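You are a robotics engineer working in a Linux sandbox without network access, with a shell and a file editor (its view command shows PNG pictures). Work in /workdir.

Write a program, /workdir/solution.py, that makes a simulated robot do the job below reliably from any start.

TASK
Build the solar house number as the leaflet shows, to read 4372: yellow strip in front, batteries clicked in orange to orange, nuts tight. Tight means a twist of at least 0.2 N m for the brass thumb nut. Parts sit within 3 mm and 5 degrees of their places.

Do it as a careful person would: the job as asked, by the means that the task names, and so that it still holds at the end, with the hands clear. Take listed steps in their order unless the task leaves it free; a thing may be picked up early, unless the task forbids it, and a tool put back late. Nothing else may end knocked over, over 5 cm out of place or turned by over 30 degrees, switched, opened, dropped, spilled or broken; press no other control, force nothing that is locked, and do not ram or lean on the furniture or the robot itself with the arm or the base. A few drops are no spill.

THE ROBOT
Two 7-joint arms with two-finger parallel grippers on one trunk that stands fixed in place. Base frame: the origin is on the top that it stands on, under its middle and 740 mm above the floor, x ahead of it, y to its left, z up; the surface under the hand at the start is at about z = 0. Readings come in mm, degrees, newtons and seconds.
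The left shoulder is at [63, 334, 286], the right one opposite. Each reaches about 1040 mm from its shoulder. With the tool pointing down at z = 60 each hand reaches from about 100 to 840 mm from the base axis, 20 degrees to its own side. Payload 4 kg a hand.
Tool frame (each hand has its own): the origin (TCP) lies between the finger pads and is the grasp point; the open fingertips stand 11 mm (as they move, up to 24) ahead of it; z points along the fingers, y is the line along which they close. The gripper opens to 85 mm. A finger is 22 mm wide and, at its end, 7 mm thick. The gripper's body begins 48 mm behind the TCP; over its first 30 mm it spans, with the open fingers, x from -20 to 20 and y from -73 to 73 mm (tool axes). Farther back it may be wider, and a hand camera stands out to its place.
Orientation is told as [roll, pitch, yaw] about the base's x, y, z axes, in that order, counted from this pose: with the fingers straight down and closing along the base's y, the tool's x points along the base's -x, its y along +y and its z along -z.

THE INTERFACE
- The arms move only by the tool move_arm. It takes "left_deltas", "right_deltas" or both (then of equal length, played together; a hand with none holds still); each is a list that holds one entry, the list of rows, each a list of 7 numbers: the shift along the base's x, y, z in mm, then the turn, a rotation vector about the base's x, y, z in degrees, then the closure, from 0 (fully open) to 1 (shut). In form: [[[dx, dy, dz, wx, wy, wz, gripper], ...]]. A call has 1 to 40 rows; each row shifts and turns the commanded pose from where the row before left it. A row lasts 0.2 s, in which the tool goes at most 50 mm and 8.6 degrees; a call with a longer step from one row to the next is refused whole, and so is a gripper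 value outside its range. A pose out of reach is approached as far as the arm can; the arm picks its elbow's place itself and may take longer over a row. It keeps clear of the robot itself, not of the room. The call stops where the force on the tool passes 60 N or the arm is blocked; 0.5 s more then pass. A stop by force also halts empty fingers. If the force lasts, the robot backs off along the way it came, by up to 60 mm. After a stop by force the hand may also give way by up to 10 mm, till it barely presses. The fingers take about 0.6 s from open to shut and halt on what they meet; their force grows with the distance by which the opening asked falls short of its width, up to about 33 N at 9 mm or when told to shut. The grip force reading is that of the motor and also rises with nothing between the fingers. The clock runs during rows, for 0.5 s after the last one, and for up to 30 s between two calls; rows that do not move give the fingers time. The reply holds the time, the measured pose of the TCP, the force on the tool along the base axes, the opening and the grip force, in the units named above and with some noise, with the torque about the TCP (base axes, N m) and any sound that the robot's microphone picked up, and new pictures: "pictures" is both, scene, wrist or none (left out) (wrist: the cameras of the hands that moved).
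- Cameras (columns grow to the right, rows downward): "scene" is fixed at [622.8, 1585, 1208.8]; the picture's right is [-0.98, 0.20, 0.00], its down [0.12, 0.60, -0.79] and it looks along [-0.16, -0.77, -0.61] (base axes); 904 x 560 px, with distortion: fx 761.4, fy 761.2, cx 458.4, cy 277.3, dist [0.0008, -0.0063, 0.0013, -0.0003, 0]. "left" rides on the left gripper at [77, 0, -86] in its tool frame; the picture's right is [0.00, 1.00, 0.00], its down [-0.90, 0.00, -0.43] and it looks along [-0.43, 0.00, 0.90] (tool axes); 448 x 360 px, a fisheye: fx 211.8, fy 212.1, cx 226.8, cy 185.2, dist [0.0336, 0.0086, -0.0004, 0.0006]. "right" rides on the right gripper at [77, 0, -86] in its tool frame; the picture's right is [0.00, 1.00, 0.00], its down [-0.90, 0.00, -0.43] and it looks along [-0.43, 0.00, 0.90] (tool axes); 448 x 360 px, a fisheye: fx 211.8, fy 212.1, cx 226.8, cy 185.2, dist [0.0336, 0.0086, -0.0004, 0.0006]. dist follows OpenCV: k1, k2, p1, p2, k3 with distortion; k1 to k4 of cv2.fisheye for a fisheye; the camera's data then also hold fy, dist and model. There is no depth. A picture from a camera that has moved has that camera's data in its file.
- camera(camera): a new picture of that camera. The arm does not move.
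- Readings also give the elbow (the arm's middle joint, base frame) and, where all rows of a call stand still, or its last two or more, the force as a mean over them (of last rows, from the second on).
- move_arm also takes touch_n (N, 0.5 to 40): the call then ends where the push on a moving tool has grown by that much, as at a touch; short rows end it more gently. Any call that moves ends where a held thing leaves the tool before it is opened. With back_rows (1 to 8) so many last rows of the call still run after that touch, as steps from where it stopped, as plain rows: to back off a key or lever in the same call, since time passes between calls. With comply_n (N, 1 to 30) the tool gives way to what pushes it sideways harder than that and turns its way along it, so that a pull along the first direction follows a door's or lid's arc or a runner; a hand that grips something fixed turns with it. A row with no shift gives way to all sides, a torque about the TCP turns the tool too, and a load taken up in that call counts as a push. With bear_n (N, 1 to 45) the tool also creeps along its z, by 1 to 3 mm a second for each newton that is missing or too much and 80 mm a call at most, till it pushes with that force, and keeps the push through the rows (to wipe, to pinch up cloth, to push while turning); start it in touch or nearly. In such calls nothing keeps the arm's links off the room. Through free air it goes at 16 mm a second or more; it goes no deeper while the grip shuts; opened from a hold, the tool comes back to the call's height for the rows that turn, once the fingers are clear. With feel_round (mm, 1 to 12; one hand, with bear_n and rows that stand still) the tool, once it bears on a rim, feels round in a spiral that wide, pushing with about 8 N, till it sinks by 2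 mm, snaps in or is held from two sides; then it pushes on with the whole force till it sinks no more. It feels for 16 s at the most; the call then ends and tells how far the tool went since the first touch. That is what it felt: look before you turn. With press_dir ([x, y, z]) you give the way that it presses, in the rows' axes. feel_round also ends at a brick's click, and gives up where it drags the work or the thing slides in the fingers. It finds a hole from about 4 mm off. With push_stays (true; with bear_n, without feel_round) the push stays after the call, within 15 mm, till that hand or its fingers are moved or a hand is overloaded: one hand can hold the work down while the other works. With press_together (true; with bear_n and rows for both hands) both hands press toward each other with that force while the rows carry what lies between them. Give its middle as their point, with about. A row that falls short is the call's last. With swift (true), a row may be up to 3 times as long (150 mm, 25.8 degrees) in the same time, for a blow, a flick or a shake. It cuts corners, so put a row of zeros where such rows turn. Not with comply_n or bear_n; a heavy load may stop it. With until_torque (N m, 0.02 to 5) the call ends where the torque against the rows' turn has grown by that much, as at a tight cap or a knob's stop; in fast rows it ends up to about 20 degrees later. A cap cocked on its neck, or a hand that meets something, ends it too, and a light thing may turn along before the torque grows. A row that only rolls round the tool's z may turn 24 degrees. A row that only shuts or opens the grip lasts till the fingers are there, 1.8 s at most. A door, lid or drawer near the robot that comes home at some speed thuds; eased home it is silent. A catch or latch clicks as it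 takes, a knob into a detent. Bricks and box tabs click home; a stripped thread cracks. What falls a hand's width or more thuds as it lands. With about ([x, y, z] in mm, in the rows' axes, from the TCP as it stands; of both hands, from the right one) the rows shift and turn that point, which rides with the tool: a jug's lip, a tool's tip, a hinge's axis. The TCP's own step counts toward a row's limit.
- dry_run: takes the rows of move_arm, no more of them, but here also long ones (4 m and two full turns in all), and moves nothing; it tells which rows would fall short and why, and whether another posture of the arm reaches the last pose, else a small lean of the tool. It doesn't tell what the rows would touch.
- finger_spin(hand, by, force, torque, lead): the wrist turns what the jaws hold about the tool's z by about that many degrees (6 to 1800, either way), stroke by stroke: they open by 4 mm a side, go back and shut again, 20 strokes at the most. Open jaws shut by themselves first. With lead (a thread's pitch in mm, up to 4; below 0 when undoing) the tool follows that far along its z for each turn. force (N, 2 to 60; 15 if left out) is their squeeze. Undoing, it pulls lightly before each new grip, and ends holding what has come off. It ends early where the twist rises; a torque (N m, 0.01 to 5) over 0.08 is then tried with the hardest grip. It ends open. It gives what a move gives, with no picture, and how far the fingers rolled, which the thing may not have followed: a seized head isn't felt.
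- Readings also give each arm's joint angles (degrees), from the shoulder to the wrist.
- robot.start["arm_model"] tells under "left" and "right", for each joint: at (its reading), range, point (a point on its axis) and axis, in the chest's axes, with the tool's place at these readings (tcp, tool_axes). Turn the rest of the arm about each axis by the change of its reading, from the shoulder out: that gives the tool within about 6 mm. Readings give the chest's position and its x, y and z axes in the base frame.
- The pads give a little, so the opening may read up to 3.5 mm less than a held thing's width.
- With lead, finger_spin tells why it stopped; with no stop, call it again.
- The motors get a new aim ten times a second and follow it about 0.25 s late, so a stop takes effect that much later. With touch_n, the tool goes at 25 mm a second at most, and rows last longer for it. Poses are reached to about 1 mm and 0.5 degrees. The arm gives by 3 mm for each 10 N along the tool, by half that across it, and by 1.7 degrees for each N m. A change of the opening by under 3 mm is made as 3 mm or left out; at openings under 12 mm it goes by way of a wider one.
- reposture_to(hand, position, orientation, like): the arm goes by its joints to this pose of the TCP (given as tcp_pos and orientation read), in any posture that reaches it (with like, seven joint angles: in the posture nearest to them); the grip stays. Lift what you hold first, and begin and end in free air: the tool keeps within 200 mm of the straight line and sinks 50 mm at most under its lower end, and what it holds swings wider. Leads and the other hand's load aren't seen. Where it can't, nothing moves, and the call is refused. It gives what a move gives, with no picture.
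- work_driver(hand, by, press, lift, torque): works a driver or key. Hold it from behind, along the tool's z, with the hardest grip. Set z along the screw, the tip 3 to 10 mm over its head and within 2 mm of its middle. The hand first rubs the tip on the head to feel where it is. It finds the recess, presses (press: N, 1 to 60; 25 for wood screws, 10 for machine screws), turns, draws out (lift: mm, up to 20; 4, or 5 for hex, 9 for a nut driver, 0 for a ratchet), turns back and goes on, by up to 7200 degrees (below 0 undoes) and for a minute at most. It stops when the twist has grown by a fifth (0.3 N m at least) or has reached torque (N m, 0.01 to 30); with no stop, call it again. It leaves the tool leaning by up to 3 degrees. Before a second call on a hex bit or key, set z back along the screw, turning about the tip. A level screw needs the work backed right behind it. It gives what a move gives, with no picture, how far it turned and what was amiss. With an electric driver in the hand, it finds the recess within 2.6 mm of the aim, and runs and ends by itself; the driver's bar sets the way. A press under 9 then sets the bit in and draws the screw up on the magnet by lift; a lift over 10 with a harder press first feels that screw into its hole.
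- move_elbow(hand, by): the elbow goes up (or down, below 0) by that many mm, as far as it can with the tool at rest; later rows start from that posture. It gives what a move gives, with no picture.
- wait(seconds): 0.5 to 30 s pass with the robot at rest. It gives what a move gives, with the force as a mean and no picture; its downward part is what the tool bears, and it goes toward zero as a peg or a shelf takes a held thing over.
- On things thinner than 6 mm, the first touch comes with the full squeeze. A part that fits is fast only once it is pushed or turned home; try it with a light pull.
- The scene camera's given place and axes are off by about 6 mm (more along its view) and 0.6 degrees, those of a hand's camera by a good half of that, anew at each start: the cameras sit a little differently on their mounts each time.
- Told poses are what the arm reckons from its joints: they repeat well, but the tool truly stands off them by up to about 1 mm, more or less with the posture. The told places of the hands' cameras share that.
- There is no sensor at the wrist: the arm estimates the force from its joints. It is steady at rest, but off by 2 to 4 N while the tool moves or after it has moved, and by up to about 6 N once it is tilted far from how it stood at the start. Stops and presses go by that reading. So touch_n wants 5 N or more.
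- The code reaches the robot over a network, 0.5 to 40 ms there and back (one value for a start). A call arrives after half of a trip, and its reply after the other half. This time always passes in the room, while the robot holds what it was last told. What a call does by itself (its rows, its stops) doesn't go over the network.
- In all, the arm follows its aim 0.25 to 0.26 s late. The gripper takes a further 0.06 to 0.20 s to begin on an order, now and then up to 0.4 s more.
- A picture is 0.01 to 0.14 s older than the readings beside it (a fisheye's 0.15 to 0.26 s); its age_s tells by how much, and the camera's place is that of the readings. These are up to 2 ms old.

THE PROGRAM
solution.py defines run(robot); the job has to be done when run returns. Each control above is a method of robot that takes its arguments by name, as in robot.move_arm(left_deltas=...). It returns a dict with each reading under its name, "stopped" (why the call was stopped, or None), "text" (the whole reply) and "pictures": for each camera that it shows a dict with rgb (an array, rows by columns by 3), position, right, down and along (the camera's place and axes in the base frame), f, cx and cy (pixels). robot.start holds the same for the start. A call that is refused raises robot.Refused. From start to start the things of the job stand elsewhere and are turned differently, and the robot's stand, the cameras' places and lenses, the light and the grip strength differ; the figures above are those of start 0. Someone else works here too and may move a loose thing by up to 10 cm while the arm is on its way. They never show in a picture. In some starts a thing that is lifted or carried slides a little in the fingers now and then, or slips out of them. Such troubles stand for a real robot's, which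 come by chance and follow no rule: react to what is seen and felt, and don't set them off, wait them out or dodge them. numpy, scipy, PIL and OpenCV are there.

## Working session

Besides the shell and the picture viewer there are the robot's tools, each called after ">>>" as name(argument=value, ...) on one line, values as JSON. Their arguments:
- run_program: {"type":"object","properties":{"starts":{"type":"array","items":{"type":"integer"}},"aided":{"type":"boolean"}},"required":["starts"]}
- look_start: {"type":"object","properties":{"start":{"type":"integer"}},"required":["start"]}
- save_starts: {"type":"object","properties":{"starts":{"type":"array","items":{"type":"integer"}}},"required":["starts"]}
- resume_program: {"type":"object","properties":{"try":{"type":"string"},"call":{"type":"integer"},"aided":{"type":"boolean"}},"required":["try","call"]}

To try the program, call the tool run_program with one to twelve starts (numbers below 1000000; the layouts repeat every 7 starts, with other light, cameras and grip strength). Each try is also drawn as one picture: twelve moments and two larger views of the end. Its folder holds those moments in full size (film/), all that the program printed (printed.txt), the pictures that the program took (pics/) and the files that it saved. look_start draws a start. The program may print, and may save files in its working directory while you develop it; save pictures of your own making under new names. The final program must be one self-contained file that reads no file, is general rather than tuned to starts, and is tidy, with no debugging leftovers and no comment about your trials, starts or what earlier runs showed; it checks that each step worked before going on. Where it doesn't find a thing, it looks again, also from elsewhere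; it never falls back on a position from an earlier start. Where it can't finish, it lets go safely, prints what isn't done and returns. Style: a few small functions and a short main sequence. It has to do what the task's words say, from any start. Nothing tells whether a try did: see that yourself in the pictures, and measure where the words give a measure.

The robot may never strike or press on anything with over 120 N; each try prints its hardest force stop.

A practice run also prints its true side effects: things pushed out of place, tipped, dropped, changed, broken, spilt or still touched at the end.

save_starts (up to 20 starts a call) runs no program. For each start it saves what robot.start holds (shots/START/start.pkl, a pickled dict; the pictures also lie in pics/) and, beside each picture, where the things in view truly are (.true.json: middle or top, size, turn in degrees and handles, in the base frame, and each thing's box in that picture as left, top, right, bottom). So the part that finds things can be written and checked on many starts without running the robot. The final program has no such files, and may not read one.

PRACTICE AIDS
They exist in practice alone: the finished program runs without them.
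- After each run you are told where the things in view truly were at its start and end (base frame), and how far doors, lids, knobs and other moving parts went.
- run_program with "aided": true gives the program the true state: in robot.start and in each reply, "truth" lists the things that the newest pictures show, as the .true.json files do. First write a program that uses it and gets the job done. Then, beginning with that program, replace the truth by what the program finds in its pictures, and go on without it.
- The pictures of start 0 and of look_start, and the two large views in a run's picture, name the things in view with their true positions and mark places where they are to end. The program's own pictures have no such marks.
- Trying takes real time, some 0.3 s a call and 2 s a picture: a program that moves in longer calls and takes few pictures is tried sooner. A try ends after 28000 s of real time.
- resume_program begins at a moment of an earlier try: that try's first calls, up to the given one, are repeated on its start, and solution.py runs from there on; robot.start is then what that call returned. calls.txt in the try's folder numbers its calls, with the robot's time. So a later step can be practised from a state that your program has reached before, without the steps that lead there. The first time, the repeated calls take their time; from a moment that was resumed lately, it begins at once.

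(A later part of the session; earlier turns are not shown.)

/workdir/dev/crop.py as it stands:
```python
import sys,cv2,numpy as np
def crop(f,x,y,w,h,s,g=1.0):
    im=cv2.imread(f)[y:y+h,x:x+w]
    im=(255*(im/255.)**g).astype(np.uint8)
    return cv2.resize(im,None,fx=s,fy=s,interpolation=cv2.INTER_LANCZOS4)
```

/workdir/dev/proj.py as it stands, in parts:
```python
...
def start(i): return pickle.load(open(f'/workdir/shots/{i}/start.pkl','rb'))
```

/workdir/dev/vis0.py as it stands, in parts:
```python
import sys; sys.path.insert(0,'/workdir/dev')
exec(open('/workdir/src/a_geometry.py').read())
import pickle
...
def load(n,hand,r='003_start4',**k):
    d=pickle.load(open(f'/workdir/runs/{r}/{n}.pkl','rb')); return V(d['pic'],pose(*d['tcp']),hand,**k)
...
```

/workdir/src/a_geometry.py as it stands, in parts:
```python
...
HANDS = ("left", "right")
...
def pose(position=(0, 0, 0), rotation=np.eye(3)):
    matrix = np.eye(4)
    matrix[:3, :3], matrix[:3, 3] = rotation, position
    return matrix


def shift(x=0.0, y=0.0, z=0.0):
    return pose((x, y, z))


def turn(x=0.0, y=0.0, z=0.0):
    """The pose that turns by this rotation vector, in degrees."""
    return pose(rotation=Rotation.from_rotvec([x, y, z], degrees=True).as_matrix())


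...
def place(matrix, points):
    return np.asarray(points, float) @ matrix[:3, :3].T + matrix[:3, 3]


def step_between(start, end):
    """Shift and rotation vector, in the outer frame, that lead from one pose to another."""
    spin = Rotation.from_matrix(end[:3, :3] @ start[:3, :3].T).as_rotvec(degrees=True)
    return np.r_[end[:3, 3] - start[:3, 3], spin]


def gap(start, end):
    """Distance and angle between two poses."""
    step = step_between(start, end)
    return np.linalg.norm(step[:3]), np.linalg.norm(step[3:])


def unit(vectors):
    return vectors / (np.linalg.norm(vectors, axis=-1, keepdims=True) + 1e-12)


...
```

>>> run_program(starts=[4], aided=true)

```text
start 4: the program ran to its end; ended at 32 s after 81 calls; force stops 0; side effects: none; picture: runs/007_start4/film.png
truly, at the start (base frame, mm): house number frame middle [258.0, -32.0, 65.0], turned -83.0 degrees; number four tile middle [340.0, 306.0, 53.0], turned -64.0 degrees; number three tile middle [258.0, 224.0, 53.0], turned -64.0 degrees; number seven tile middle [304.0, 378.0, 53.0], turned -64.0 degrees; number two tile middle [189.0, 363.0, 53.0], turned -64.0 degrees; lamp rail middle [122.0, -38.0, 11.0], turned -102.0 degrees; solar panel hood middle [363.0, -407.0, 12.0], turned -113.0 degrees; solar light battery middle [185.0, -269.0, 13.0], turned -12.0 degrees; solar light battery middle [176.0, -310.0, 13.0], turned 168.0 degrees; solar light battery middle [168.0, -351.0, 13.0], turned -12.0 degrees; brass thumb nut middle [109.0, -456.0, 8.0], turned -107.0 degrees; brass thumb nut middle [208.0, -479.0, 8.0], turned -67.0 degrees; leaflet middle [526.0, -11.0, 133.0], turned -95.0 degrees; number five tile middle [224.0, 293.0, 53.0], turned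 -64.0 degrees; cell rest middle [176.0, -310.0, 4.0], turned -102.0 degrees; grooved tile rack middle [273.0, 318.0, 11.0], turned -64.0 degrees
truly, at the end (base frame, mm): house number frame middle [258.0, -32.0, 65.0], turned -83.0 degrees; number four tile middle [340.0, 306.0, 53.0], turned -64.0 degrees; number three tile middle [258.0, 224.0, 53.0], turned -64.0 degrees; number seven tile middle [304.0, 378.0, 53.0], turned -64.0 degrees; number two tile middle [189.0, 363.0, 53.0], turned -64.0 degrees; lamp rail middle [122.0, -38.0, 11.0], turned -102.0 degrees; solar panel hood middle [363.0, -407.0, 12.0], turned -113.0 degrees; solar light battery middle [185.0, -269.0, 13.0], turned -12.0 degrees; solar light battery middle [176.0, -310.0, 13.0], turned 168.0 degrees; solar light battery middle [168.0, -351.0, 13.0], turned -12.0 degrees; brass thumb nut middle [109.0, -456.0, 8.0], turned -107.0 degrees; brass thumb nut middle [208.0, -479.0, 8.0], turned -67.0 degrees; number five tile middle [224.0, 293.0, 53.0], turned -64.0 degrees; grooved tile rack middle [273.0, 318.0, 11.0], turned -64.0 degrees
short left [330 100 300] [ 4.7 -6.  -4.2] time_s: 14.3
left_tcp_pos: [334.7, 94.0, 295.8]
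left_orientation: [0.0, -0.1, -108.3]
left_ft_force: [-0.3, 1.4, -1.2]
left_ft_torque: [-0.3, 0.03, 0.09]
left_grip_width: 85.1
left_grasp_force: 0.0
left_joint angles: [-0.3, 67.1, -124.6, 98.0, 58.8, 117.5, 175.5]
left_elbow: [445.0, 346.9, 455.0]
le
short left [330 100 300] [ 2.4 -6.8 -4.2] time_s: 15.7
left_tcp_pos: [332.4, 93.2, 295.8]
left_orientation: [0.0, -0.2, -108.8]
left_ft_force: [2.9, 2.1, -0.5]
left_ft_torque: [-0.43, 0.56, 0.03]
left_grip_width: 85.1
left_grasp_force: 0.0
left_joint angles: [-0.2, 67.0, -124.7, 98.2, 58.6, 117.4, 175.6]
left_elbow: [445.0, 346.9, 455.0]
le
short left [330 100 300] [ 2.2 -6.2 -4.5] time_s: 17.6
left_tcp_pos: [332.2, 93.8, 295.5]
left_orientation: [0.0, -0.2, -108.8]
left_ft_force: [2.0, 2.5, 1.0]
left_ft_torque: [-0.47, 0.37, 0.03]
left_grip_width: 25.6
left_grasp_force: 0.1
left_joint angles: [-0.3, 67.0, -124.7, 98.4, 58.5, 117.3, 175.5]
left_elbow: [445.0, 346.9, 455.0]
lef
short left [330 100 300] [ 1.1 -6.7 -4.5] time_s: 18.9
left_tcp_pos: [331.1, 93.3, 295.5]
left_orientation: [0.0, -0.2, -109.3]
left_ft_force: [0.7, 2.8, 0.8]
left_ft_torque: [-0.49, 0.21, 0.07]
left_grip_width: 25.6
left_grasp_force: 0.0
left_joint angles: [-0.1, 67.0, -124.7, 98.4, 58.5, 117.3, 175.8]
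left_elbow: [444.9, 346.1, 455.1]
lef
short left [250 150 300] [ 80.  -56.5  -4.6] time_s: 20.3
left_tcp_pos: [330.0, 93.5, 295.4]
left_orientation: [0.0, -0.2, -109.3]
left_ft_force: [1.5, 0.0, -0.4]
left_ft_torque: [-0.09, 0.32, 0.09]
left_grip_width: 25.6
left_grasp_force: 0.1
left_joint angles: [-0.1, 66.9, -124.8, 98.6, 58.3, 117.2, 175.6]
left_elbow: [444.9, 346.1, 456.2]
le
```

```bash
cd /workdir; cat runs/007_start4/log.txt; ls runs/007_start4/film
```

```text
[-71.4, 0.3, 19.0, 89.1, -0.1, 90.6, 0.5]
base from +y g=0 z=25.0 yaw=-90 row3 the arm would meet the robot's 107.0 0.0
base from +y g=0 z=100.0 yaw=-90 row3 the arm would meet the robot's 110.0 0.0
base from +y g=0 z=200.0 yaw=-90 row3 the arm would meet the other a 111.0 0.0
mast from +x g=0 z=25.0 yaw=-90 row3 the arm would meet the robot's 112.0 0.0
mast from +x g=0 z=100.0 yaw=-90 row3 the arm would meet the robot's 85.0 0.0
mast from +x g=0 z=200.0 yaw=-90 row3 the arm would meet the robot's 60.0 0.0
mast from -y g=0 z=25.0 yaw=-90 row3 the arm would meet the robot's 90.0 0.0
mast from -y g=0 z=100.0 yaw=-90 row3 the arm would meet the robot's 41.0 0.0
base from +y g=0 z=25.0 yaw=-180 row1 joint 6, 7 at its end (1 is at 325.0 64.0
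base from +y g=0 z=100.0 yaw=-180 row1 joint 6, 7 at its end (1 is at 325.0 64.0
base from +y g=0 z=200.0 yaw=-180 row1 joint 6, 7 at its end (1 is at 325.0 64.0
mast from +x g=0 z=25.0 yaw=-180 row1 joint 6, 7 at its end (1 is at 138.0 71.0
mast from +x g=0 z=100.0 yaw=-180 row1 joint 6, 7 at its end (1 is at 138.0 71.0
mast from +x g=0 z=200.0 yaw=-180 row1 joint 6, 7 at its end (1 is at 138.0 71.0
mast from -y g=0 z=25.0 yaw=-180 row1 joint 6, 7 at its end (1 is at 323.0 58.0
mast from -y g=0 z=100.0 yaw=-180 row1 joint 6, 7 at its end (1 is at 323.0 58.0
base from +y g=0 z=25.0 yaw=-260 row1 joint 6, 7 at its end (1 is at 362.0 151.0
base from +y g=0 z=100.0 yaw=-260 row1 joint 6, 7 at its end (1 is at 362.0 151.0
base from +y g=0 z=200.0 yaw=-260 row1 joint 6, 7 at its end (1 is at 362.0 151.0
mast from +x g=0 z=25.0 yaw=-260 row1 joint 6, 7 at its end (1 is at 137.0 151.0
mast from +x g=0 z=100.0 yaw=-260 row1 joint 6, 7 at its end (1 is at 137.0 151.0
mast from +x g=0 z=200.0 yaw=-260 row1 joint 6, 7 at its end (1 is at 137.0 151.0
mast from -y g=0 z=25.0 yaw=-260 row1 joint 6, 7 at its end (1 is at 397.0 151.0
mast from -y g=0 z=100.0 yaw=-260 row1 joint 6, 7 at its end (1 is at 397.0 151.0
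base from +y g=0 z=25.0 yaw=-135 row3 joint 7 at its end (1 is at th 109.0 0.0
base from +y g=0 z=100.0 yaw=-135 row3 joint 7 at its end (1 is at th 112.0 0.0
base from +y g=0 z=200.0 yaw=-135 row3 joint 6, 7 at its end (1 is at 122.0 0.0
mast from +x g=0 z=25.0 yaw=-135 row1 joint 6, 7 at its end (1 is at 91.0 18.0
mast from +x g=0 z=100.0 yaw=-135 row1 joint 6, 7 at its end (1 is at 91.0 18.0
mast from +x g=0 z=200.0 yaw=-135 row1 joint 6, 7 at its end (1 is at 91.0 18.0
mast from -y g=0 z=25.0 yaw=-135 row3 the arm would meet the robot's 100.0 0.0
mast from -y g=0 z=100.0 yaw=-135 row3 the arm would meet the robot's 81.0 0.0
base from +y g=0.7 z=25.0 yaw=-90 row3 the arm would meet the robot's 106.0 0.0
base from +y g=0.7 z=100.0 yaw=-90 row3 the arm would meet the robot's 108.0 0.0
base from +y g=0.7 z=200.0 yaw=-90 row3 the arm would meet the other a 111.0 0.0
mast from +x g=0.7 z=25.0 yaw=-90 row3 the arm would meet the robot's 99.0 0.0
mast from +x g=0.7 z=100.0 yaw=-90 row3 the arm would meet the robot's 69.0 0.0
mast from +x g=0.7 z=200.0 yaw=-90 row3 the arm would meet the robot's 43.0 0.0
mast from -y g=0.7 z=25.0 yaw=-90 row3 the arm would meet the robot's 90.0 0.0
mast from -y g=0.7 z=100.0 yaw=-90 row3 the arm would meet the robot's 44.0 0.0
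base from +y g=0.7 z=25.0 yaw=-180 row1 joint 6, 7 at its end (1 is at 323.0 63.0
base from +y g=0.7 z=100.0 yaw=-180 row1 joint 6, 7 at its end (1 is at 323.0 63.0
base from +y g=0.7 z=200.0 yaw=-180 row1 joint 6, 7 at its end (1 is at 323.0 63.0
mast from +x g=0.7 z=25.0 yaw=-180 row1 joint 6, 7 at its end (1 is at 136.0 70.0
mast from +x g=0.7 z=100.0 yaw=-180 row1 joint 6, 7 at its end (1 is at 136.0 70.0
mast from +x g=0.7 z=200.0 yaw=-180 row1 joint 6, 7 at its end (1 is at 136.0 70.0
mast from -y g=0.7 z=25.0 yaw=-180 row1 joint 6, 7 at its end (1 is at 322.0 57.0
mast from -y g=0.7 z=100.0 yaw=-180 row1 joint 6, 7 at its end (1 is at 322.0 57.0
base from +y g=0.7 z=25.0 yaw=-260 row1 joint 6, 7 at its end (1 is at 361.0 150.0
base from +y g=0.7 z=100.0 yaw=-260 row1 joint 6, 7 at its end (1 is at 361.0 150.0
base from +y g=0.7 z=200.0 yaw=-260 row1 joint 6, 7 at its end (1 is at 361.0 150.0
mast from +x g=0.7 z=25.0 yaw=-260 row1 joint 6, 7 at its end (1 is at 136.0 150.0
mast from +x g=0.7 z=100.0 yaw=-260 row1 joint 6, 7 at its end (1 is at 136.0 150.0
mast from +x g=0.7 z=200.0 yaw=-260 row1 joint 6, 7 at its end (1 is at 136.0 150.0
mast from -y g=0.7 z=25.0 yaw=-260 row1 joint 6, 7 at its end (1 is at 396.0 150.0
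mast from -y g=0.7 z=100.0 yaw=-260 row1 joint 6, 7 at its end (1 is at 396.0 150.0
base from +y g=0.7 z=25.0 yaw=-135 row3 joint 7 at its end (1 is at th 108.0 0.0
base from +y g=0.7 z=100.0 yaw=-135 row3 joint 7 at its end (1 is at th 111.0 0.0
base from +y g=0.7 z=200.0 yaw=-135 row3 joint 6, 7 at its end (1 is at 122.0 0.0
mast from +x g=0.7 z=25.0 yaw=-135 row1 joint 6, 7 at its end (1 is at 90.0 18.0
mast from +x g=0.7 z=100.0 yaw=-135 row1 joint 6, 7 at its end (1 is at 90.0 18.0
mast from +x g=0.7 z=200.0 yaw=-135 row1 joint 6, 7 at its end (1 is at 90.0 18.0
mast from -y g=0.7 z=25.0 yaw=-135 row3 the arm would meet the robot's 93.0 0.0
mast from -y g=0.7 z=100.0 yaw=-135 row3 the arm would meet the robot's 73.0 0.0
[107.0, 3.5, -17.1, 138.3, 1.7, 38.3, -35.3]
mast x=-150 from +y g=0.7 z=25.0 yaw=90 every row is in reach
mast x=-150 from +y g=0.7 z=25.0 yaw=0 every row is in reach
mast x=-150 from +y g=0.7 z=25.0 yaw=180 every row is in reach
mast x=-90 from +y g=0.7 z=25.0 yaw=90 row3 the arm would meet the robot's 54.0 0.0
mast x=-90 from +y g=0.7 z=25.0 yaw=0 row3 the arm would meet the robot's 54.0 0.0
mast x=-90 from +y g=0.7 z=25.0 yaw=180 row3 the arm would meet the robot's 68.0 0.0
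mast x=-60 from +y g=0.7 z=25.0 yaw=90 row3 the arm would meet the robot's 93.0 0.0
mast x=-60 from +y g=0.7 z=25.0 yaw=0 row3 the arm would meet the robot's 73.0 0.0
mast x=-60 from +y g=0.7 z=25.0 yaw=180 row3 the arm would meet the robot's 73.0 0.0
00_0s.png
01_0s.png
02_11s.png
03_11s.png
04_11s.png
05_16s.png
06_16s.png
07_32s.png
08_32s.png
09_32s.png
10_32s.png
11_32s.png
```

```bash
cd /workdir; cat > src/c_arm.py <<'EOF'


# ---------------------------------------------------------------- arms

TOOL_DOWN = np.diag([-1.0, 1.0, -1.0, 1.0])
UPPER_ARM, FOREARM, WRIST_TO_TCP = 420.8, 314.4, 309.5
LIMIT_MARGIN = np.array([6, 6, 6, 2.5, 6, 5, 8])


def fingertip(width):
    """How far the fingertips stand ahead of the TCP at this opening."""
    return np.sqrt(57.15 ** 2 - (width / 2 - 4.9) ** 2) - 32.6


def hand_balls(width):
    """Balls (x, y, z, radius) in the tool frame that fill the gripper, its camera and the wrist."""
    tip = fingertip(width)
    balls = [(0, 0, -100, 44), (0, 0, -145, 44), (0, 0, -195, 45), (0, 0, -250, 52),
             (76, 0, -98, 24), (50, 0, -115, 20), (58, 28, -158, 24), (58, -28, -158, 24)]
    for side in (-1, 1):
        balls += [(x, side * (width / 2 + 4), tip - up, 4.5) for x in (-7, 7) for up in (4.5, 16, 28)]
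        balls += [(0, side * (width / 2 + 13), tip - 50, 19), (0, side * (width / 4 + 32), -64, 20)]
    return np.array(balls, float)


def zyz_angles(rotations, flip):
    sign = -1 if flip else 1
    r = rotations
    return np.stack([np.arctan2(sign * r[:, 1, 2], sign * r[:, 0, 2]), sign * np.arccos(np.clip(r[:, 2, 2], -1, 1)),
                     np.arctan2(sign * r[:, 2, 1], -sign * r[:, 2, 0])], 1)


class Chain:
    """The kinematics of one arm; postures are rows of seven joint angles."""

    def __init__(self, model, chest):
        self.points, self.axes = np.add(model["point"], chest), unit(np.array(model["axis"]))
        self.tool = pose(np.add(model["tcp"], chest), np.transpose(model["tool_axes"]))
        self.limits = np.transpose(model["range"]) + [LIMIT_MARGIN, -LIMIT_MARGIN]
        self.limits[0, 3] = 18
        self.points, self.axes, self.tool = [part[0] for part in self.frames(-np.array([model["at"]]))]
        self.signs = np.round(self.axes.sum(1))
        self.shoulder = np.array([*self.points[0, :2], self.points[1, 2]])

    def frames(self, postures):
        """Joint points, joint axes and tool pose of each posture."""
        rotation, offset = np.tile(np.eye(3), (len(postures), 1, 1)), np.zeros((len(postures), 3))
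        points, axes = [], []
        for point, axis, angles in zip(self.points, self.axes, np.transpose(postures)):
            points.append(rotation @ point + offset)
            axes.append(rotation @ axis)
            rotation = rotation @ Rotation.from_rotvec(angles[:, None] * axis, degrees=True).as_matrix()
            offset = points[-1] - rotation @ point
        links = np.tile(np.eye(4), (len(postures), 1, 1))
        links[:, :3, :3], links[:, :3, 3] = rotation, offset
        return np.stack(points, 1), np.stack(axes, 1), links @ self.tool

    def allows(self, postures):
        return ((postures > self.limits[0]) & (postures < self.limits[1])).all(-1)

    def converge(self, postures, target):
        """The postures near the given ones that reach the target, and which of them do."""
        for _ in range(4):
            points, axes, tools = self.frames(postures)
            spin = Rotation.from_matrix(target[:3, :3] @ tools[:, :3, :3].transpose(0, 2, 1)).as_rotvec()
            error = np.c_[target[:3, 3] - tools[:, :3, 3], 300 * spin]
            columns = np.concatenate([np.cross(axes, tools[:, None, :3, 3] - points), 300 * axes], 2)
            weights = np.linalg.solve(columns.transpose(0, 2, 1) @ columns + 4 * np.eye(6), error[..., None])
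            postures = postures + np.degrees(columns @ weights)[..., 0]
        return postures, (np.linalg.norm(error, axis=1) < 1) & self.allows(postures)

    def postures(self, target):
        """Postures that reach the target with the elbow at various places, and how awkward each is."""
        reach = place(target, (0, 0, -WRIST_TO_TCP)) - self.shoulder
        length, line = np.linalg.norm(reach), unit(reach)
        if not 240 < length < UPPER_ARM + FOREARM - 1:
            return np.zeros((0, 7)), np.zeros(0)
        along = (UPPER_ARM ** 2 - FOREARM ** 2 + length ** 2) / (2 * length)
        up = unit(Z - line * line[2])
        swivel = np.radians([0, -8, 8, -18, 18, -30, 30, -45, 45, -60, 60])[:, None]
        elbow = line * along + np.sqrt(UPPER_ARM ** 2 - along ** 2) * (np.cos(swivel) * up + np.sin(swivel) * np.cross(line, up))
        upper, lower, hinge = unit(elbow), unit(reach - elbow), unit(np.cross(elbow, reach))
        upper_frame = np.stack([np.cross(hinge, upper), hinge, upper], 2)
        wrist_frame = np.stack([np.cross(hinge, lower), hinge, lower], 1) @ target[:3, :3] @ self.tool[:3, :3].T
        bend = np.arccos((upper * lower).sum(1))
        seeds = np.degrees(np.concatenate([np.c_[zyz_angles(upper_frame, a), bend, zyz_angles(wrist_frame, b)]
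                                           for a in (0, 1) for b in (0, 1)])) * self.signs
        usable = (np.abs(seeds[:, 2]) < 110) & (np.abs(seeds[:, 4]) < 120)
        postures, reached = self.converge(seeds[usable], target) if usable.any() else (seeds[:0], usable[:0])
        postures, swivel = postures[reached], np.degrees(np.tile(swivel[:, 0], 4))[usable][reached]
        cramp = np.clip(20 - np.minimum(postures - self.limits[0], self.limits[1] - postures), 0, None) * [1, 1, 1, .5, 1, 1, 2]
        return postures, np.abs(swivel) + 0.3 * np.abs(postures[:, [2, 4]]).sum(1) + cramp.sum(1)

    def follow(self, posture, targets):
        """The postures passed on straight tool moves through the targets, or None where a joint runs out."""
        passed, now = [posture], self.frames([posture])[2][0]
        for target in targets:
            step = step_between(now, target)
            count = int(max(np.linalg.norm(step[:3]) / 15, np.linalg.norm(step[3:]) / 6)) + 1
            for _ in range(count):
                now = advance(now, step / count)
                postures, reached = self.converge(passed[-1][None], now)
                if not reached[0] or np.abs(postures[0] - passed[-1]).max() > 25:
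                    return None
                passed.append(postures[0])
        return np.array(passed)

    def balls(self, postures, tool_balls):
        """Centres and radii of the balls that fill the arm from the shoulder to what it holds."""
        points, axes, tools = self.frames(postures)
        shoulder, elbow, wrist = np.broadcast_to(self.shoulder, points[:, 0].shape), points[:, 3], points[:, 5]
        links = [shoulder + share * (elbow - shoulder) for share in (0, .17, .33, .5, .67, .83, 1)]
        links += [elbow + share * (wrist - elbow) for share in (.2, .4, .6, .8, 1)]
        hand = tool_balls[:, :3] @ tools[:, :3, :3].transpose(0, 2, 1) + tools[:, None, :3, 3]
        radii = [62, 62, 56, 50, 54, 60, 66, 58, 50, 42, 48, 54]
        return np.concatenate([np.stack(links, 1), hand], 1), np.r_[radii, tool_balls[:, 3]]
EOF
python3 - <<'EOF'
s=open('/workdir/src/a_geometry.py').read()
s=s.replace('''def gap(start, end):''','''def advance(start, step):
    """The pose reached from the start by a shift and a turn about the outer frame's axes."""
    return pose(start[:3, 3] + step[:3], turn(*step[3:])[:3, :3] @ start[:3, :3])


def gap(start, end):''')
open('/workdir/src/a_geometry.py','w').write(s)
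EOF
cat > dev/t_arm.py <<'EOF'
exec(open('/workdir/src/a_geometry.py').read()); exec(open('/workdir/src/c_arm.py').read())
import pickle,time
np.set_printoptions(precision=1,suppress=True,linewidth=170)
d=pickle.load(open('/workdir/shots/4/start.pkl','rb'))
for h in HANDS:
    c=Chain(d['arm_model'][h],d['chest position']); print(c.signs,c.shoulder,c.tool)
    t=time.time(); q,cost=c.postures(shift(380,330 if h=='left' else -100,25)@turn(z=120)@TOOL_DOWN); print(time.time()-t)
    print(np.c_[q,cost][np.argsort(cost)])
c=Chain(d['arm_model']['left'],d['chest position'])
t=time.time()
print(c.follow(np.array([-73.6,9.0,-70.5,89.7,8.6,87.6,122.8]),[shift(300,600,380)@turn(z=120)@TOOL_DOWN])[-1],'real [-90.8, 11.4, -51.8, 85.0, 8.6, 87.9, 99.2]',time.time()-t)
print(c.follow(np.array([1.1, 3.0, 1.2, 104.9, 0.0, 72.3, -59.8]),[shift(300,150,300)@turn(z=-120)@TOOL_DOWN])[-1],'real [19.3, 0.4, -17.1, 107.6, 0.1, 71.7, -96.5]')
print(c.follow(np.array([-9.8, -1.7, 25.2, 109.5, 0.7, 71.9, -25.2]),[shift(300,500,300)@turn(z=-60)@TOOL_DOWN])[-1],'real [-11.6, -1.5, 23.7, 109.3, 0.5, 72.1, -85.0]')
EOF
python3 dev/t_arm.py
```

```text
[-1.  1.  1.  1.  1.  1.  1.] [ 60.  330.  285.8] [[  -1.    -0.     0.    60. ]
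 [   0.    -1.     0.   328.7]
 [   0.     0.     1.  1330.4]
 [   0.     0.     0.     1. ]]
0.004742145538330078
[[  -0.2   33.6   -0.   130.3    0.    16.1   60.2    3.9]
 [ -10.7   34.7  -14.   129.9   26.5   18.    33.7   23.9]
 [  10.4   33.9   14.2  130.7  -26.3   18.    86.7   24.3]
 [ -22.1   38.   -29.9  129.5   48.7   24.1   11.6   45.1]
 [  22.4   36.2   30.9  131.2  -47.9   24.1  108.6   46. ]
 [ -32.6   44.   -45.9  129.1   63.    34.    -2.5   66. ]
 [  33.6   41.3   47.7  131.5  -61.3   33.8  122.5   67.2]
 [  33.7   41.4   47.7  131.5  118.8  -33.9  -57.6   84.4]
 [ -40.8   53.3  -61.4  128.9   72.3   47.7  -11.5   88.3]
 [  42.8   50.1   64.3  131.8  -69.6   47.5  131.5   89.8]
 [  42.8   50.1   64.3  131.7  110.4  -47.5  -48.6  102. ]
 [ -45.2   63.7  -73.8  128.8   77.7   61.8  -16.7  108.6]
 [  47.8   60.4   77.3  132.   -74.2   61.8  136.8  110.2]
 [-135.6  -61.  -103.1  128.9  -73.5   62.7  137.1  116.2]
 [  47.8   60.4   77.3  131.9  105.8  -61.9  -43.3  119.6]
 [ 131.4  -63.2  105.9  131.9   78.7   61.1  -16.5  120.1]
 [-135.6  -61.1 -103.1  128.8  106.5  -62.7  -43.   126. ]
 [ -45.2   63.7  -73.8  128.9 -102.3  -61.8  163.2  148.5]
 [ 131.4  -63.2  105.9  132.  -101.3  -61.1  163.4  159.7]]
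[ 1.  1. -1.  1. -1.  1. -1.] [  60.  -330.   285.8] [[  -1.    -0.    -0.    60. ]
 [   0.    -1.     0.  -328.5]
 [  -0.     0.     1.  1330.4]
 [   0.     0.     0.     1. ]]
0.0038259029388427734
[[  35.5   37.9   -0.   116.5    0.    25.6  -95.5    0. ]
 [  44.7   38.1   12.9  116.9  -17.8   26.8  -78.5   17.2]
 [  26.4   38.9  -12.8  116.2   17.9   26.8 -112.5   17.2]
 [  16.3   41.8  -27.6  115.8   36.6   31.1 -130.    37.3]
 [  55.3   40.1   28.2  117.3  -36.1   31.2  -61.1   37.3]
 [   6.7   47.1  -43.   115.4   52.4   39.1 -144.3   58.6]
 [  65.7   44.7   44.3  117.7  -51.2   39.1  -46.9   58.7]
 [  74.7   52.8   60.9  118.   -63.2   51.2  -36.3   82.2]
 [  -1.4   55.7  -58.7  115.3 -114.9  -51.    25.    97.1]
 [  -1.5   55.7  -58.7  115.2   65.1   51.1 -154.9   98. ]
 [  74.7   52.8   60.9  117.9  116.9  -51.3  143.6   98.3]
 [  80.    62.4   74.3  118.2  -70.9   64.6  -30.   103.6]
 [-103.3  -63.1 -106.   115.1  -70.5   65.5  -29.7  112.9]
 [  -6.1   65.5  -71.6  115.1 -106.4  -64.1   18.8  113.4]
 [  80.    62.5   74.3  118.1  109.   -64.6  149.9  120.8]
 [-103.3  -63.2 -106.   115.   109.5  -65.5  150.2  131.1]
 [  -6.1   65.5  -71.6  115.    73.5   64.2 -161.1  131.8]]
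[-90.6  11.4 -52.   84.9   8.9  88.   98.9] real [-90.8, 11.4, -51.8, 85.0, 8.6, 87.9, 99.2] 0.029336214065551758
[ 19.7   0.6 -17.  107.4   0.2  72.  -96.8] real [19.3, 0.4, -17.1, 107.6, 0.1, 71.7, -96.5]
[-11.1  -1.4  24.  109.3   0.6  72.  -85.1] real [-11.6, -1.5, 23.7, 109.3, 0.5, 72.1, -85.0]
```

```bash
cd /workdir; python3 - <<'EOF'
import sys; sys.path.insert(0,'dev')
from crop import *
R='runs/006_start5/'
a=[crop(R+f'g{k}.png',100,170,250,190,2.5,.6) for k in (0,5,7,9,10)]+[crop('runs/003_start4/hood2.png',100,170,250,190,2.5,.6)]
cv2.imwrite('v/a.png',np.vstack([np.hstack(a[:3]),np.hstack(a[3:])]))
EOF
```

```text
(no output)
```

View /workdir/v/a.png

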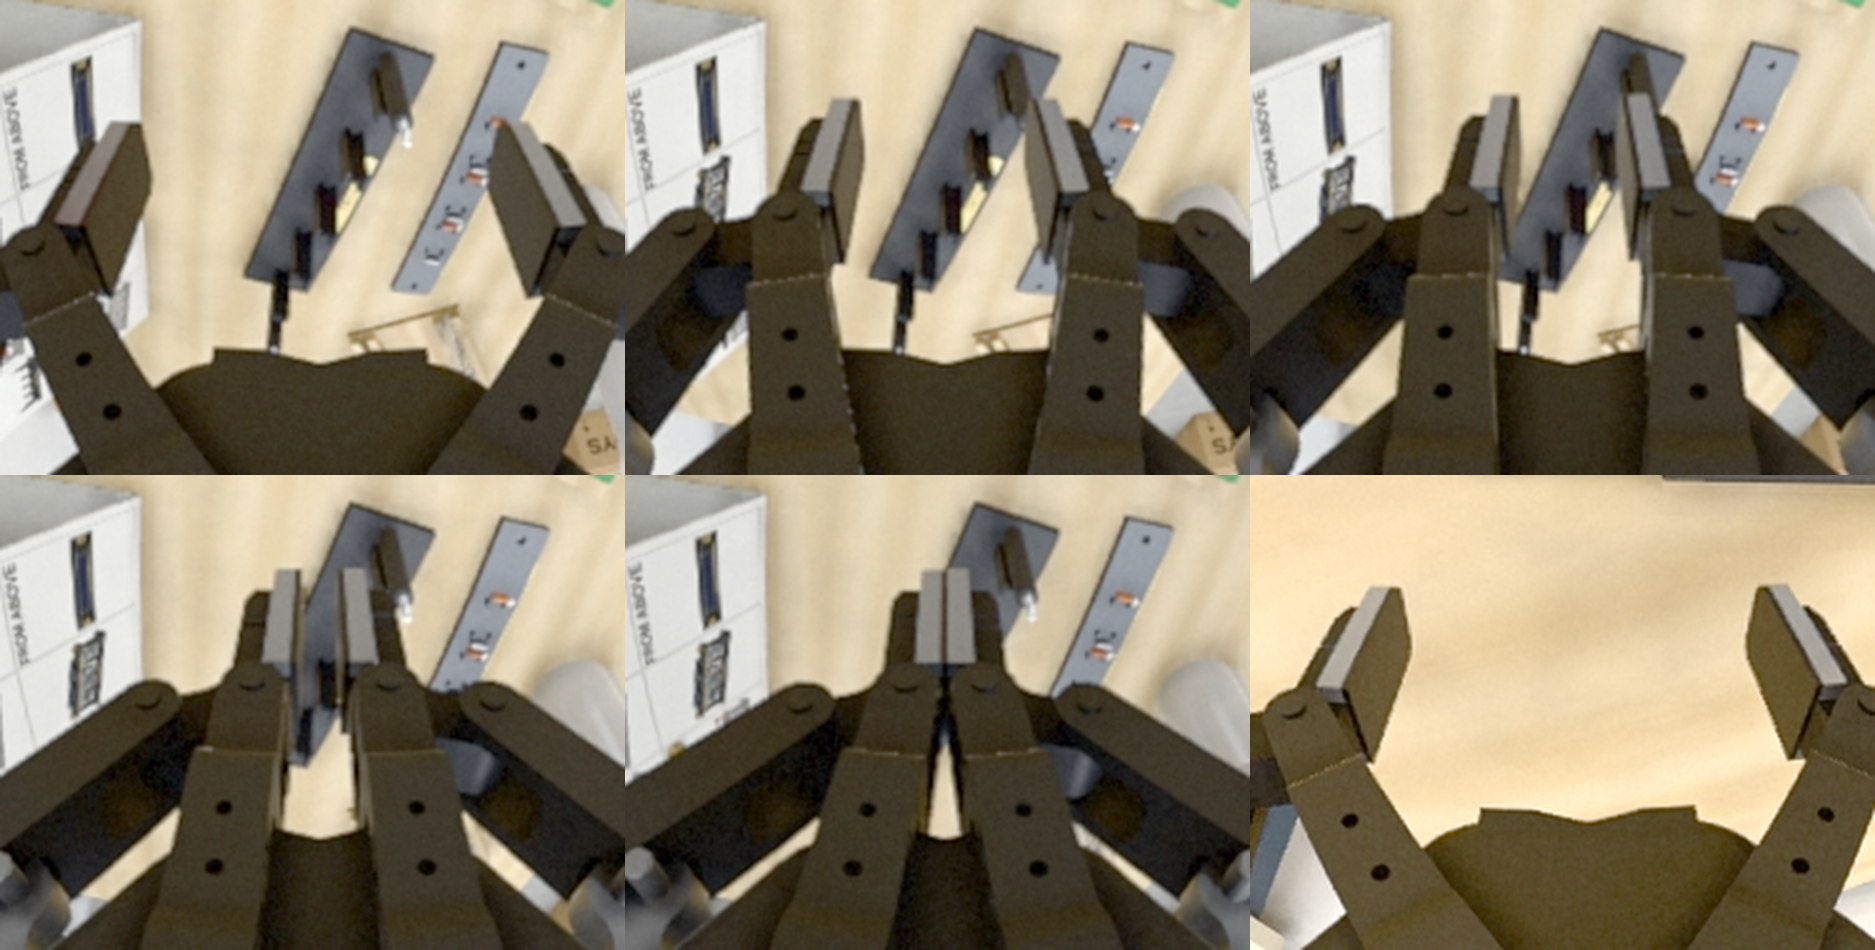

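```bash
cd /workdir; ls -la . src dev runs v | head -150; cat src/a_geometry.py
```

```text
.:
total 40
drwxr-xr-x  9 agent agent 4096 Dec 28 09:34 .
drwxr-xr-x 22 root  root  4096 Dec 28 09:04 ..
drwxr-xr-x  2 agent agent 4096 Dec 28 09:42 dev
drwxr-xr-x  2 agent agent 4096 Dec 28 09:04 pics
drwxr-xr-x 11 agent agent 4096 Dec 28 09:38 runs
drwxr-xr-x 22 agent agent 4096 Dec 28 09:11 shots
-rw-r--r--  1 agent agent 3939 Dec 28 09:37 solution.py
drwxr-xr-x  2 agent agent 4096 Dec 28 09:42 src
drwxr-xr-x  3 agent agent 4096 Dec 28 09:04 start0
drwxr-xr-x  2 agent agent 4096 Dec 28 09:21 v

dev:
total 76
drwxr-xr-x 2 agent agent 4096 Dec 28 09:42 .
drwxr-xr-x 9 agent agent 4096 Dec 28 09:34 ..
-rw-r--r-- 1 agent agent 2274 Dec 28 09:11 base.py
-rw-r--r-- 1 agent agent  207 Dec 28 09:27 crop.py
-rw-r--r-- 1 agent agent  665 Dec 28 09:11 e1.py
-rw-r--r-- 1 agent agent 1884 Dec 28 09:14 e2.py
-rw-r--r-- 1 agent agent 1260 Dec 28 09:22 e3.py
-rw-r--r-- 1 agent agent 1599 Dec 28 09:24 e4.py
-rw-r--r-- 1 agent agent 1349 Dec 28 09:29 e5.py
-rw-r--r-- 1 agent agent 1665 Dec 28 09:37 e6.py
-rw-r--r-- 1 agent agent 1550 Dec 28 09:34 fit1.pkl
-rw-r--r-- 1 agent agent 2278 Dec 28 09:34 fit1.py
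-rw-r--r-- 1 agent agent  940 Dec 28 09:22 kin0.py
-rw-r--r-- 1 agent agent  645 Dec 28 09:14 mont.py
-rw-r--r-- 1 agent agent 1030 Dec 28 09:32 ortho.py
-rw-r--r-- 1 agent agent  635 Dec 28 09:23 proj.py
-rw-r--r-- 1 agent agent 1074 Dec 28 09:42 t_arm.py
-rw-r--r-- 1 agent agent 7444 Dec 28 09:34 vis0.py

runs:
total 44
drwxr-xr-x 11 agent agent 4096 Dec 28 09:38 .
drwxr-xr-x  9 agent agent 4096 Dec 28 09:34 ..
drwxr-xr-x  4 agent agent 4096 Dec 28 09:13 002_start4
drwxr-xr-x  4 agent agent 4096 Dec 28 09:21 003_start4
drwxr-xr-x  4 agent agent 4096 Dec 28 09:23 004_start2
drwxr-xr-x  4 agent agent 4096 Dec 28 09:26 005_start0
drwxr-xr-x  4 agent agent 4096 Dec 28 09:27 005_start11
drwxr-xr-x  4 agent agent 4096 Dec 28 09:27 005_start4
drwxr-xr-x  4 agent agent 4096 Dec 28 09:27 005_start9
drwxr-xr-x  4 agent agent 4096 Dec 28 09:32 006_start5
drwxr-xr-x  4 agent agent 4096 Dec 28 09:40 007_start4

src:
total 24
drwxr-xr-x 2 agent agent 4096 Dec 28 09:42 .
drwxr-xr-x 9 agent agent 4096 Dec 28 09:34 ..
-rw-r--r-- 1 agent agent 5488 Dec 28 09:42 a_geometry.py
-rw-r--r-- 1 agent agent 6761 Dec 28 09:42 c_arm.py

v:
total 7100
drwxr-xr-x 2 agent agent    4096 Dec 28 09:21 .
drwxr-xr-x 9 agent agent    4096 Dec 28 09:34 ..
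-rw-r--r-- 1 agent agent 2258636 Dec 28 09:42 a.png
-rw-r--r-- 1 agent agent 2725177 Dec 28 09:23 b.png
-rw-r--r-- 1 agent agent 2269432 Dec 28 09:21 c.png
import cv2
import numpy as np
from scipy.ndimage import map_coordinates
from scipy.spatial.transform import Rotation

HANDS = ("left", "right")
X, Y, Z = np.eye(3)


# ---------------------------------------------------------------- poses and solids

def pose(position=(0, 0, 0), rotation=np.eye(3)):
    matrix = np.eye(4)
    matrix[:3, :3], matrix[:3, 3] = rotation, position
    return matrix


def shift(x=0.0, y=0.0, z=0.0):
    return pose((x, y, z))


def turn(x=0.0, y=0.0, z=0.0):
    """The pose that turns by this rotation vector, in degrees."""
    return pose(rotation=Rotation.from_rotvec([x, y, z], degrees=True).as_matrix())


def nudge(step):
    """The pose for six numbers: a shift in mm and a rotation vector in degrees."""
    return shift(*step[:3]) @ turn(*step[3:])


def inverse(matrix):
    return pose(-matrix[:3, :3].T @ matrix[:3, 3], matrix[:3, :3].T)


def place(matrix, points):
    return np.asarray(points, float) @ matrix[:3, :3].T + matrix[:3, 3]


def step_between(start, end):
    """Shift and rotation vector, in the outer frame, that lead from one pose to another."""
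    spin = Rotation.from_matrix(end[:3, :3] @ start[:3, :3].T).as_rotvec(degrees=True)
    return np.r_[end[:3, 3] - start[:3, 3], spin]


def advance(start, step):
    """The pose reached from the start by a shift and a turn about the outer frame's axes."""
    return pose(start[:3, 3] + step[:3], turn(*step[3:])[:3, :3] @ start[:3, :3])


def gap(start, end):
    """Distance and angle between two poses."""
    step = step_between(start, end)
    return np.linalg.norm(step[:3]), np.linalg.norm(step[3:])


def unit(vectors):
    return vectors / (np.linalg.norm(vectors, axis=-1, keepdims=True) + 1e-12)


def heading(matrix):
    return np.degrees(np.arctan2(matrix[1, 0], matrix[0, 0]))


def prism(bottom, top, colour):
    """A convex solid between two rings of corners; colour None stands for one whose edges are not used."""
    return np.array(bottom, float), np.array(top, float), colour


def box(xs, ys, zs, colour):
    ring = [(xs[0], ys[0]), (xs[1], ys[0]), (xs[1], ys[1]), (xs[0], ys[1])]
    return prism(*[[(x, y, z) for x, y in ring] for z in zs], colour)


def rod(start, end, radius, colour, end_radius=None, sides=20):
    axis = unit(np.subtract(end, start, dtype=float))
    across = unit(np.cross(axis, Y if abs(axis[1]) < 0.9 else X))
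    angles = np.arange(sides)[:, None] * 2 * np.pi / sides
    ring = (np.cos(angles) * across + np.sin(angles) * np.cross(axis, across)) * (1 + 3.3 / sides ** 2)
    return prism(start + radius * ring, end + (end_radius or radius) * ring, colour)


class Shape:
    """A union of convex solids, with their planes and edges laid out for ray casting."""

    def __init__(self, solids):
        corners, normals, offsets, edges, self.first_plane = [], [], [], [], []
        for index, (bottom, top, _) in enumerate(solids):
            count, corner, plane = len(bottom), len(corners), len(normals)
            middle = (bottom.mean(0) + top.mean(0)) / 2
            faces = [(bottom[i], bottom[(i + 1) % count], top[i]) for i in range(count)]
            for a, b, c in faces + [bottom[:3], top[:3]]:
                normal = unit(np.cross(b - a, c - a))
                normals.append(normal * np.sign(normal @ (a - middle)))
                offsets.append(normals[-1] @ a)
            for i in range(count):
                a, b, side = corner + i, corner + (i + 1) % count, plane + i
                edges += [(a, b, side, plane + count, index),
                          (a + count, b + count, side, plane + count + 1, index),
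                          (a, a + count, side, plane + (i - 1) % count, index)]
            corners += [*bottom, *top]
            self.first_plane.append(plane)
        self.corners, self.normals = np.array(corners), np.array(normals)
        self.offsets, self.edges = np.array(offsets), np.array(edges)
        self.colours = np.array([(np.nan,) * 3 if solid[2] is None else solid[2] for solid in solids], float)
        self.low, self.high = self.corners.min(0), self.corners.max(0)

    def cast(self, origin, rays):
        """Depth (inf for a miss) and solid of each ray's first hit."""
        depth, solid = np.full(len(rays), np.inf), np.zeros(len(rays), int)
        slabs = (np.array([self.low, self.high]) - origin)[:, None] / (rays + 1e-12)
        near = slabs.min(0).max(1) < slabs.max(0).min(1)
        if near.any():
            slope = rays[near] @ self.normals.T + 1e-12
            reach = (self.offsets - self.normals @ origin) / slope
            enter = np.maximum.reduceat(np.where(slope < 0, reach, -np.inf), self.first_plane, axis=1)
            leave = np.minimum.reduceat(np.where(slope > 0, reach, np.inf), self.first_plane, axis=1)
            enter[(enter > leave) | (enter < 0)] = np.inf
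            depth[near], solid[near] = enter.min(1), enter.argmin(1)
        return depth, solid

    def outline(self, origin):
        """The edges at which each solid ends against its background, seen from the origin."""
        facing = self.normals @ origin > self.offsets
        rim = facing[self.edges[:, 2]] != facing[self.edges[:, 3]]
        return self.edges[rim & ~np.isnan(self.colours[self.edges[:, 4], 0])]

    def distance(self, points):
        """A lower bound of each point's distance from the shape."""
        heights = points @ self.normals.T - self.offsets
        return np.maximum.reduceat(heights, self.first_plane, axis=-1).min(-1)
```

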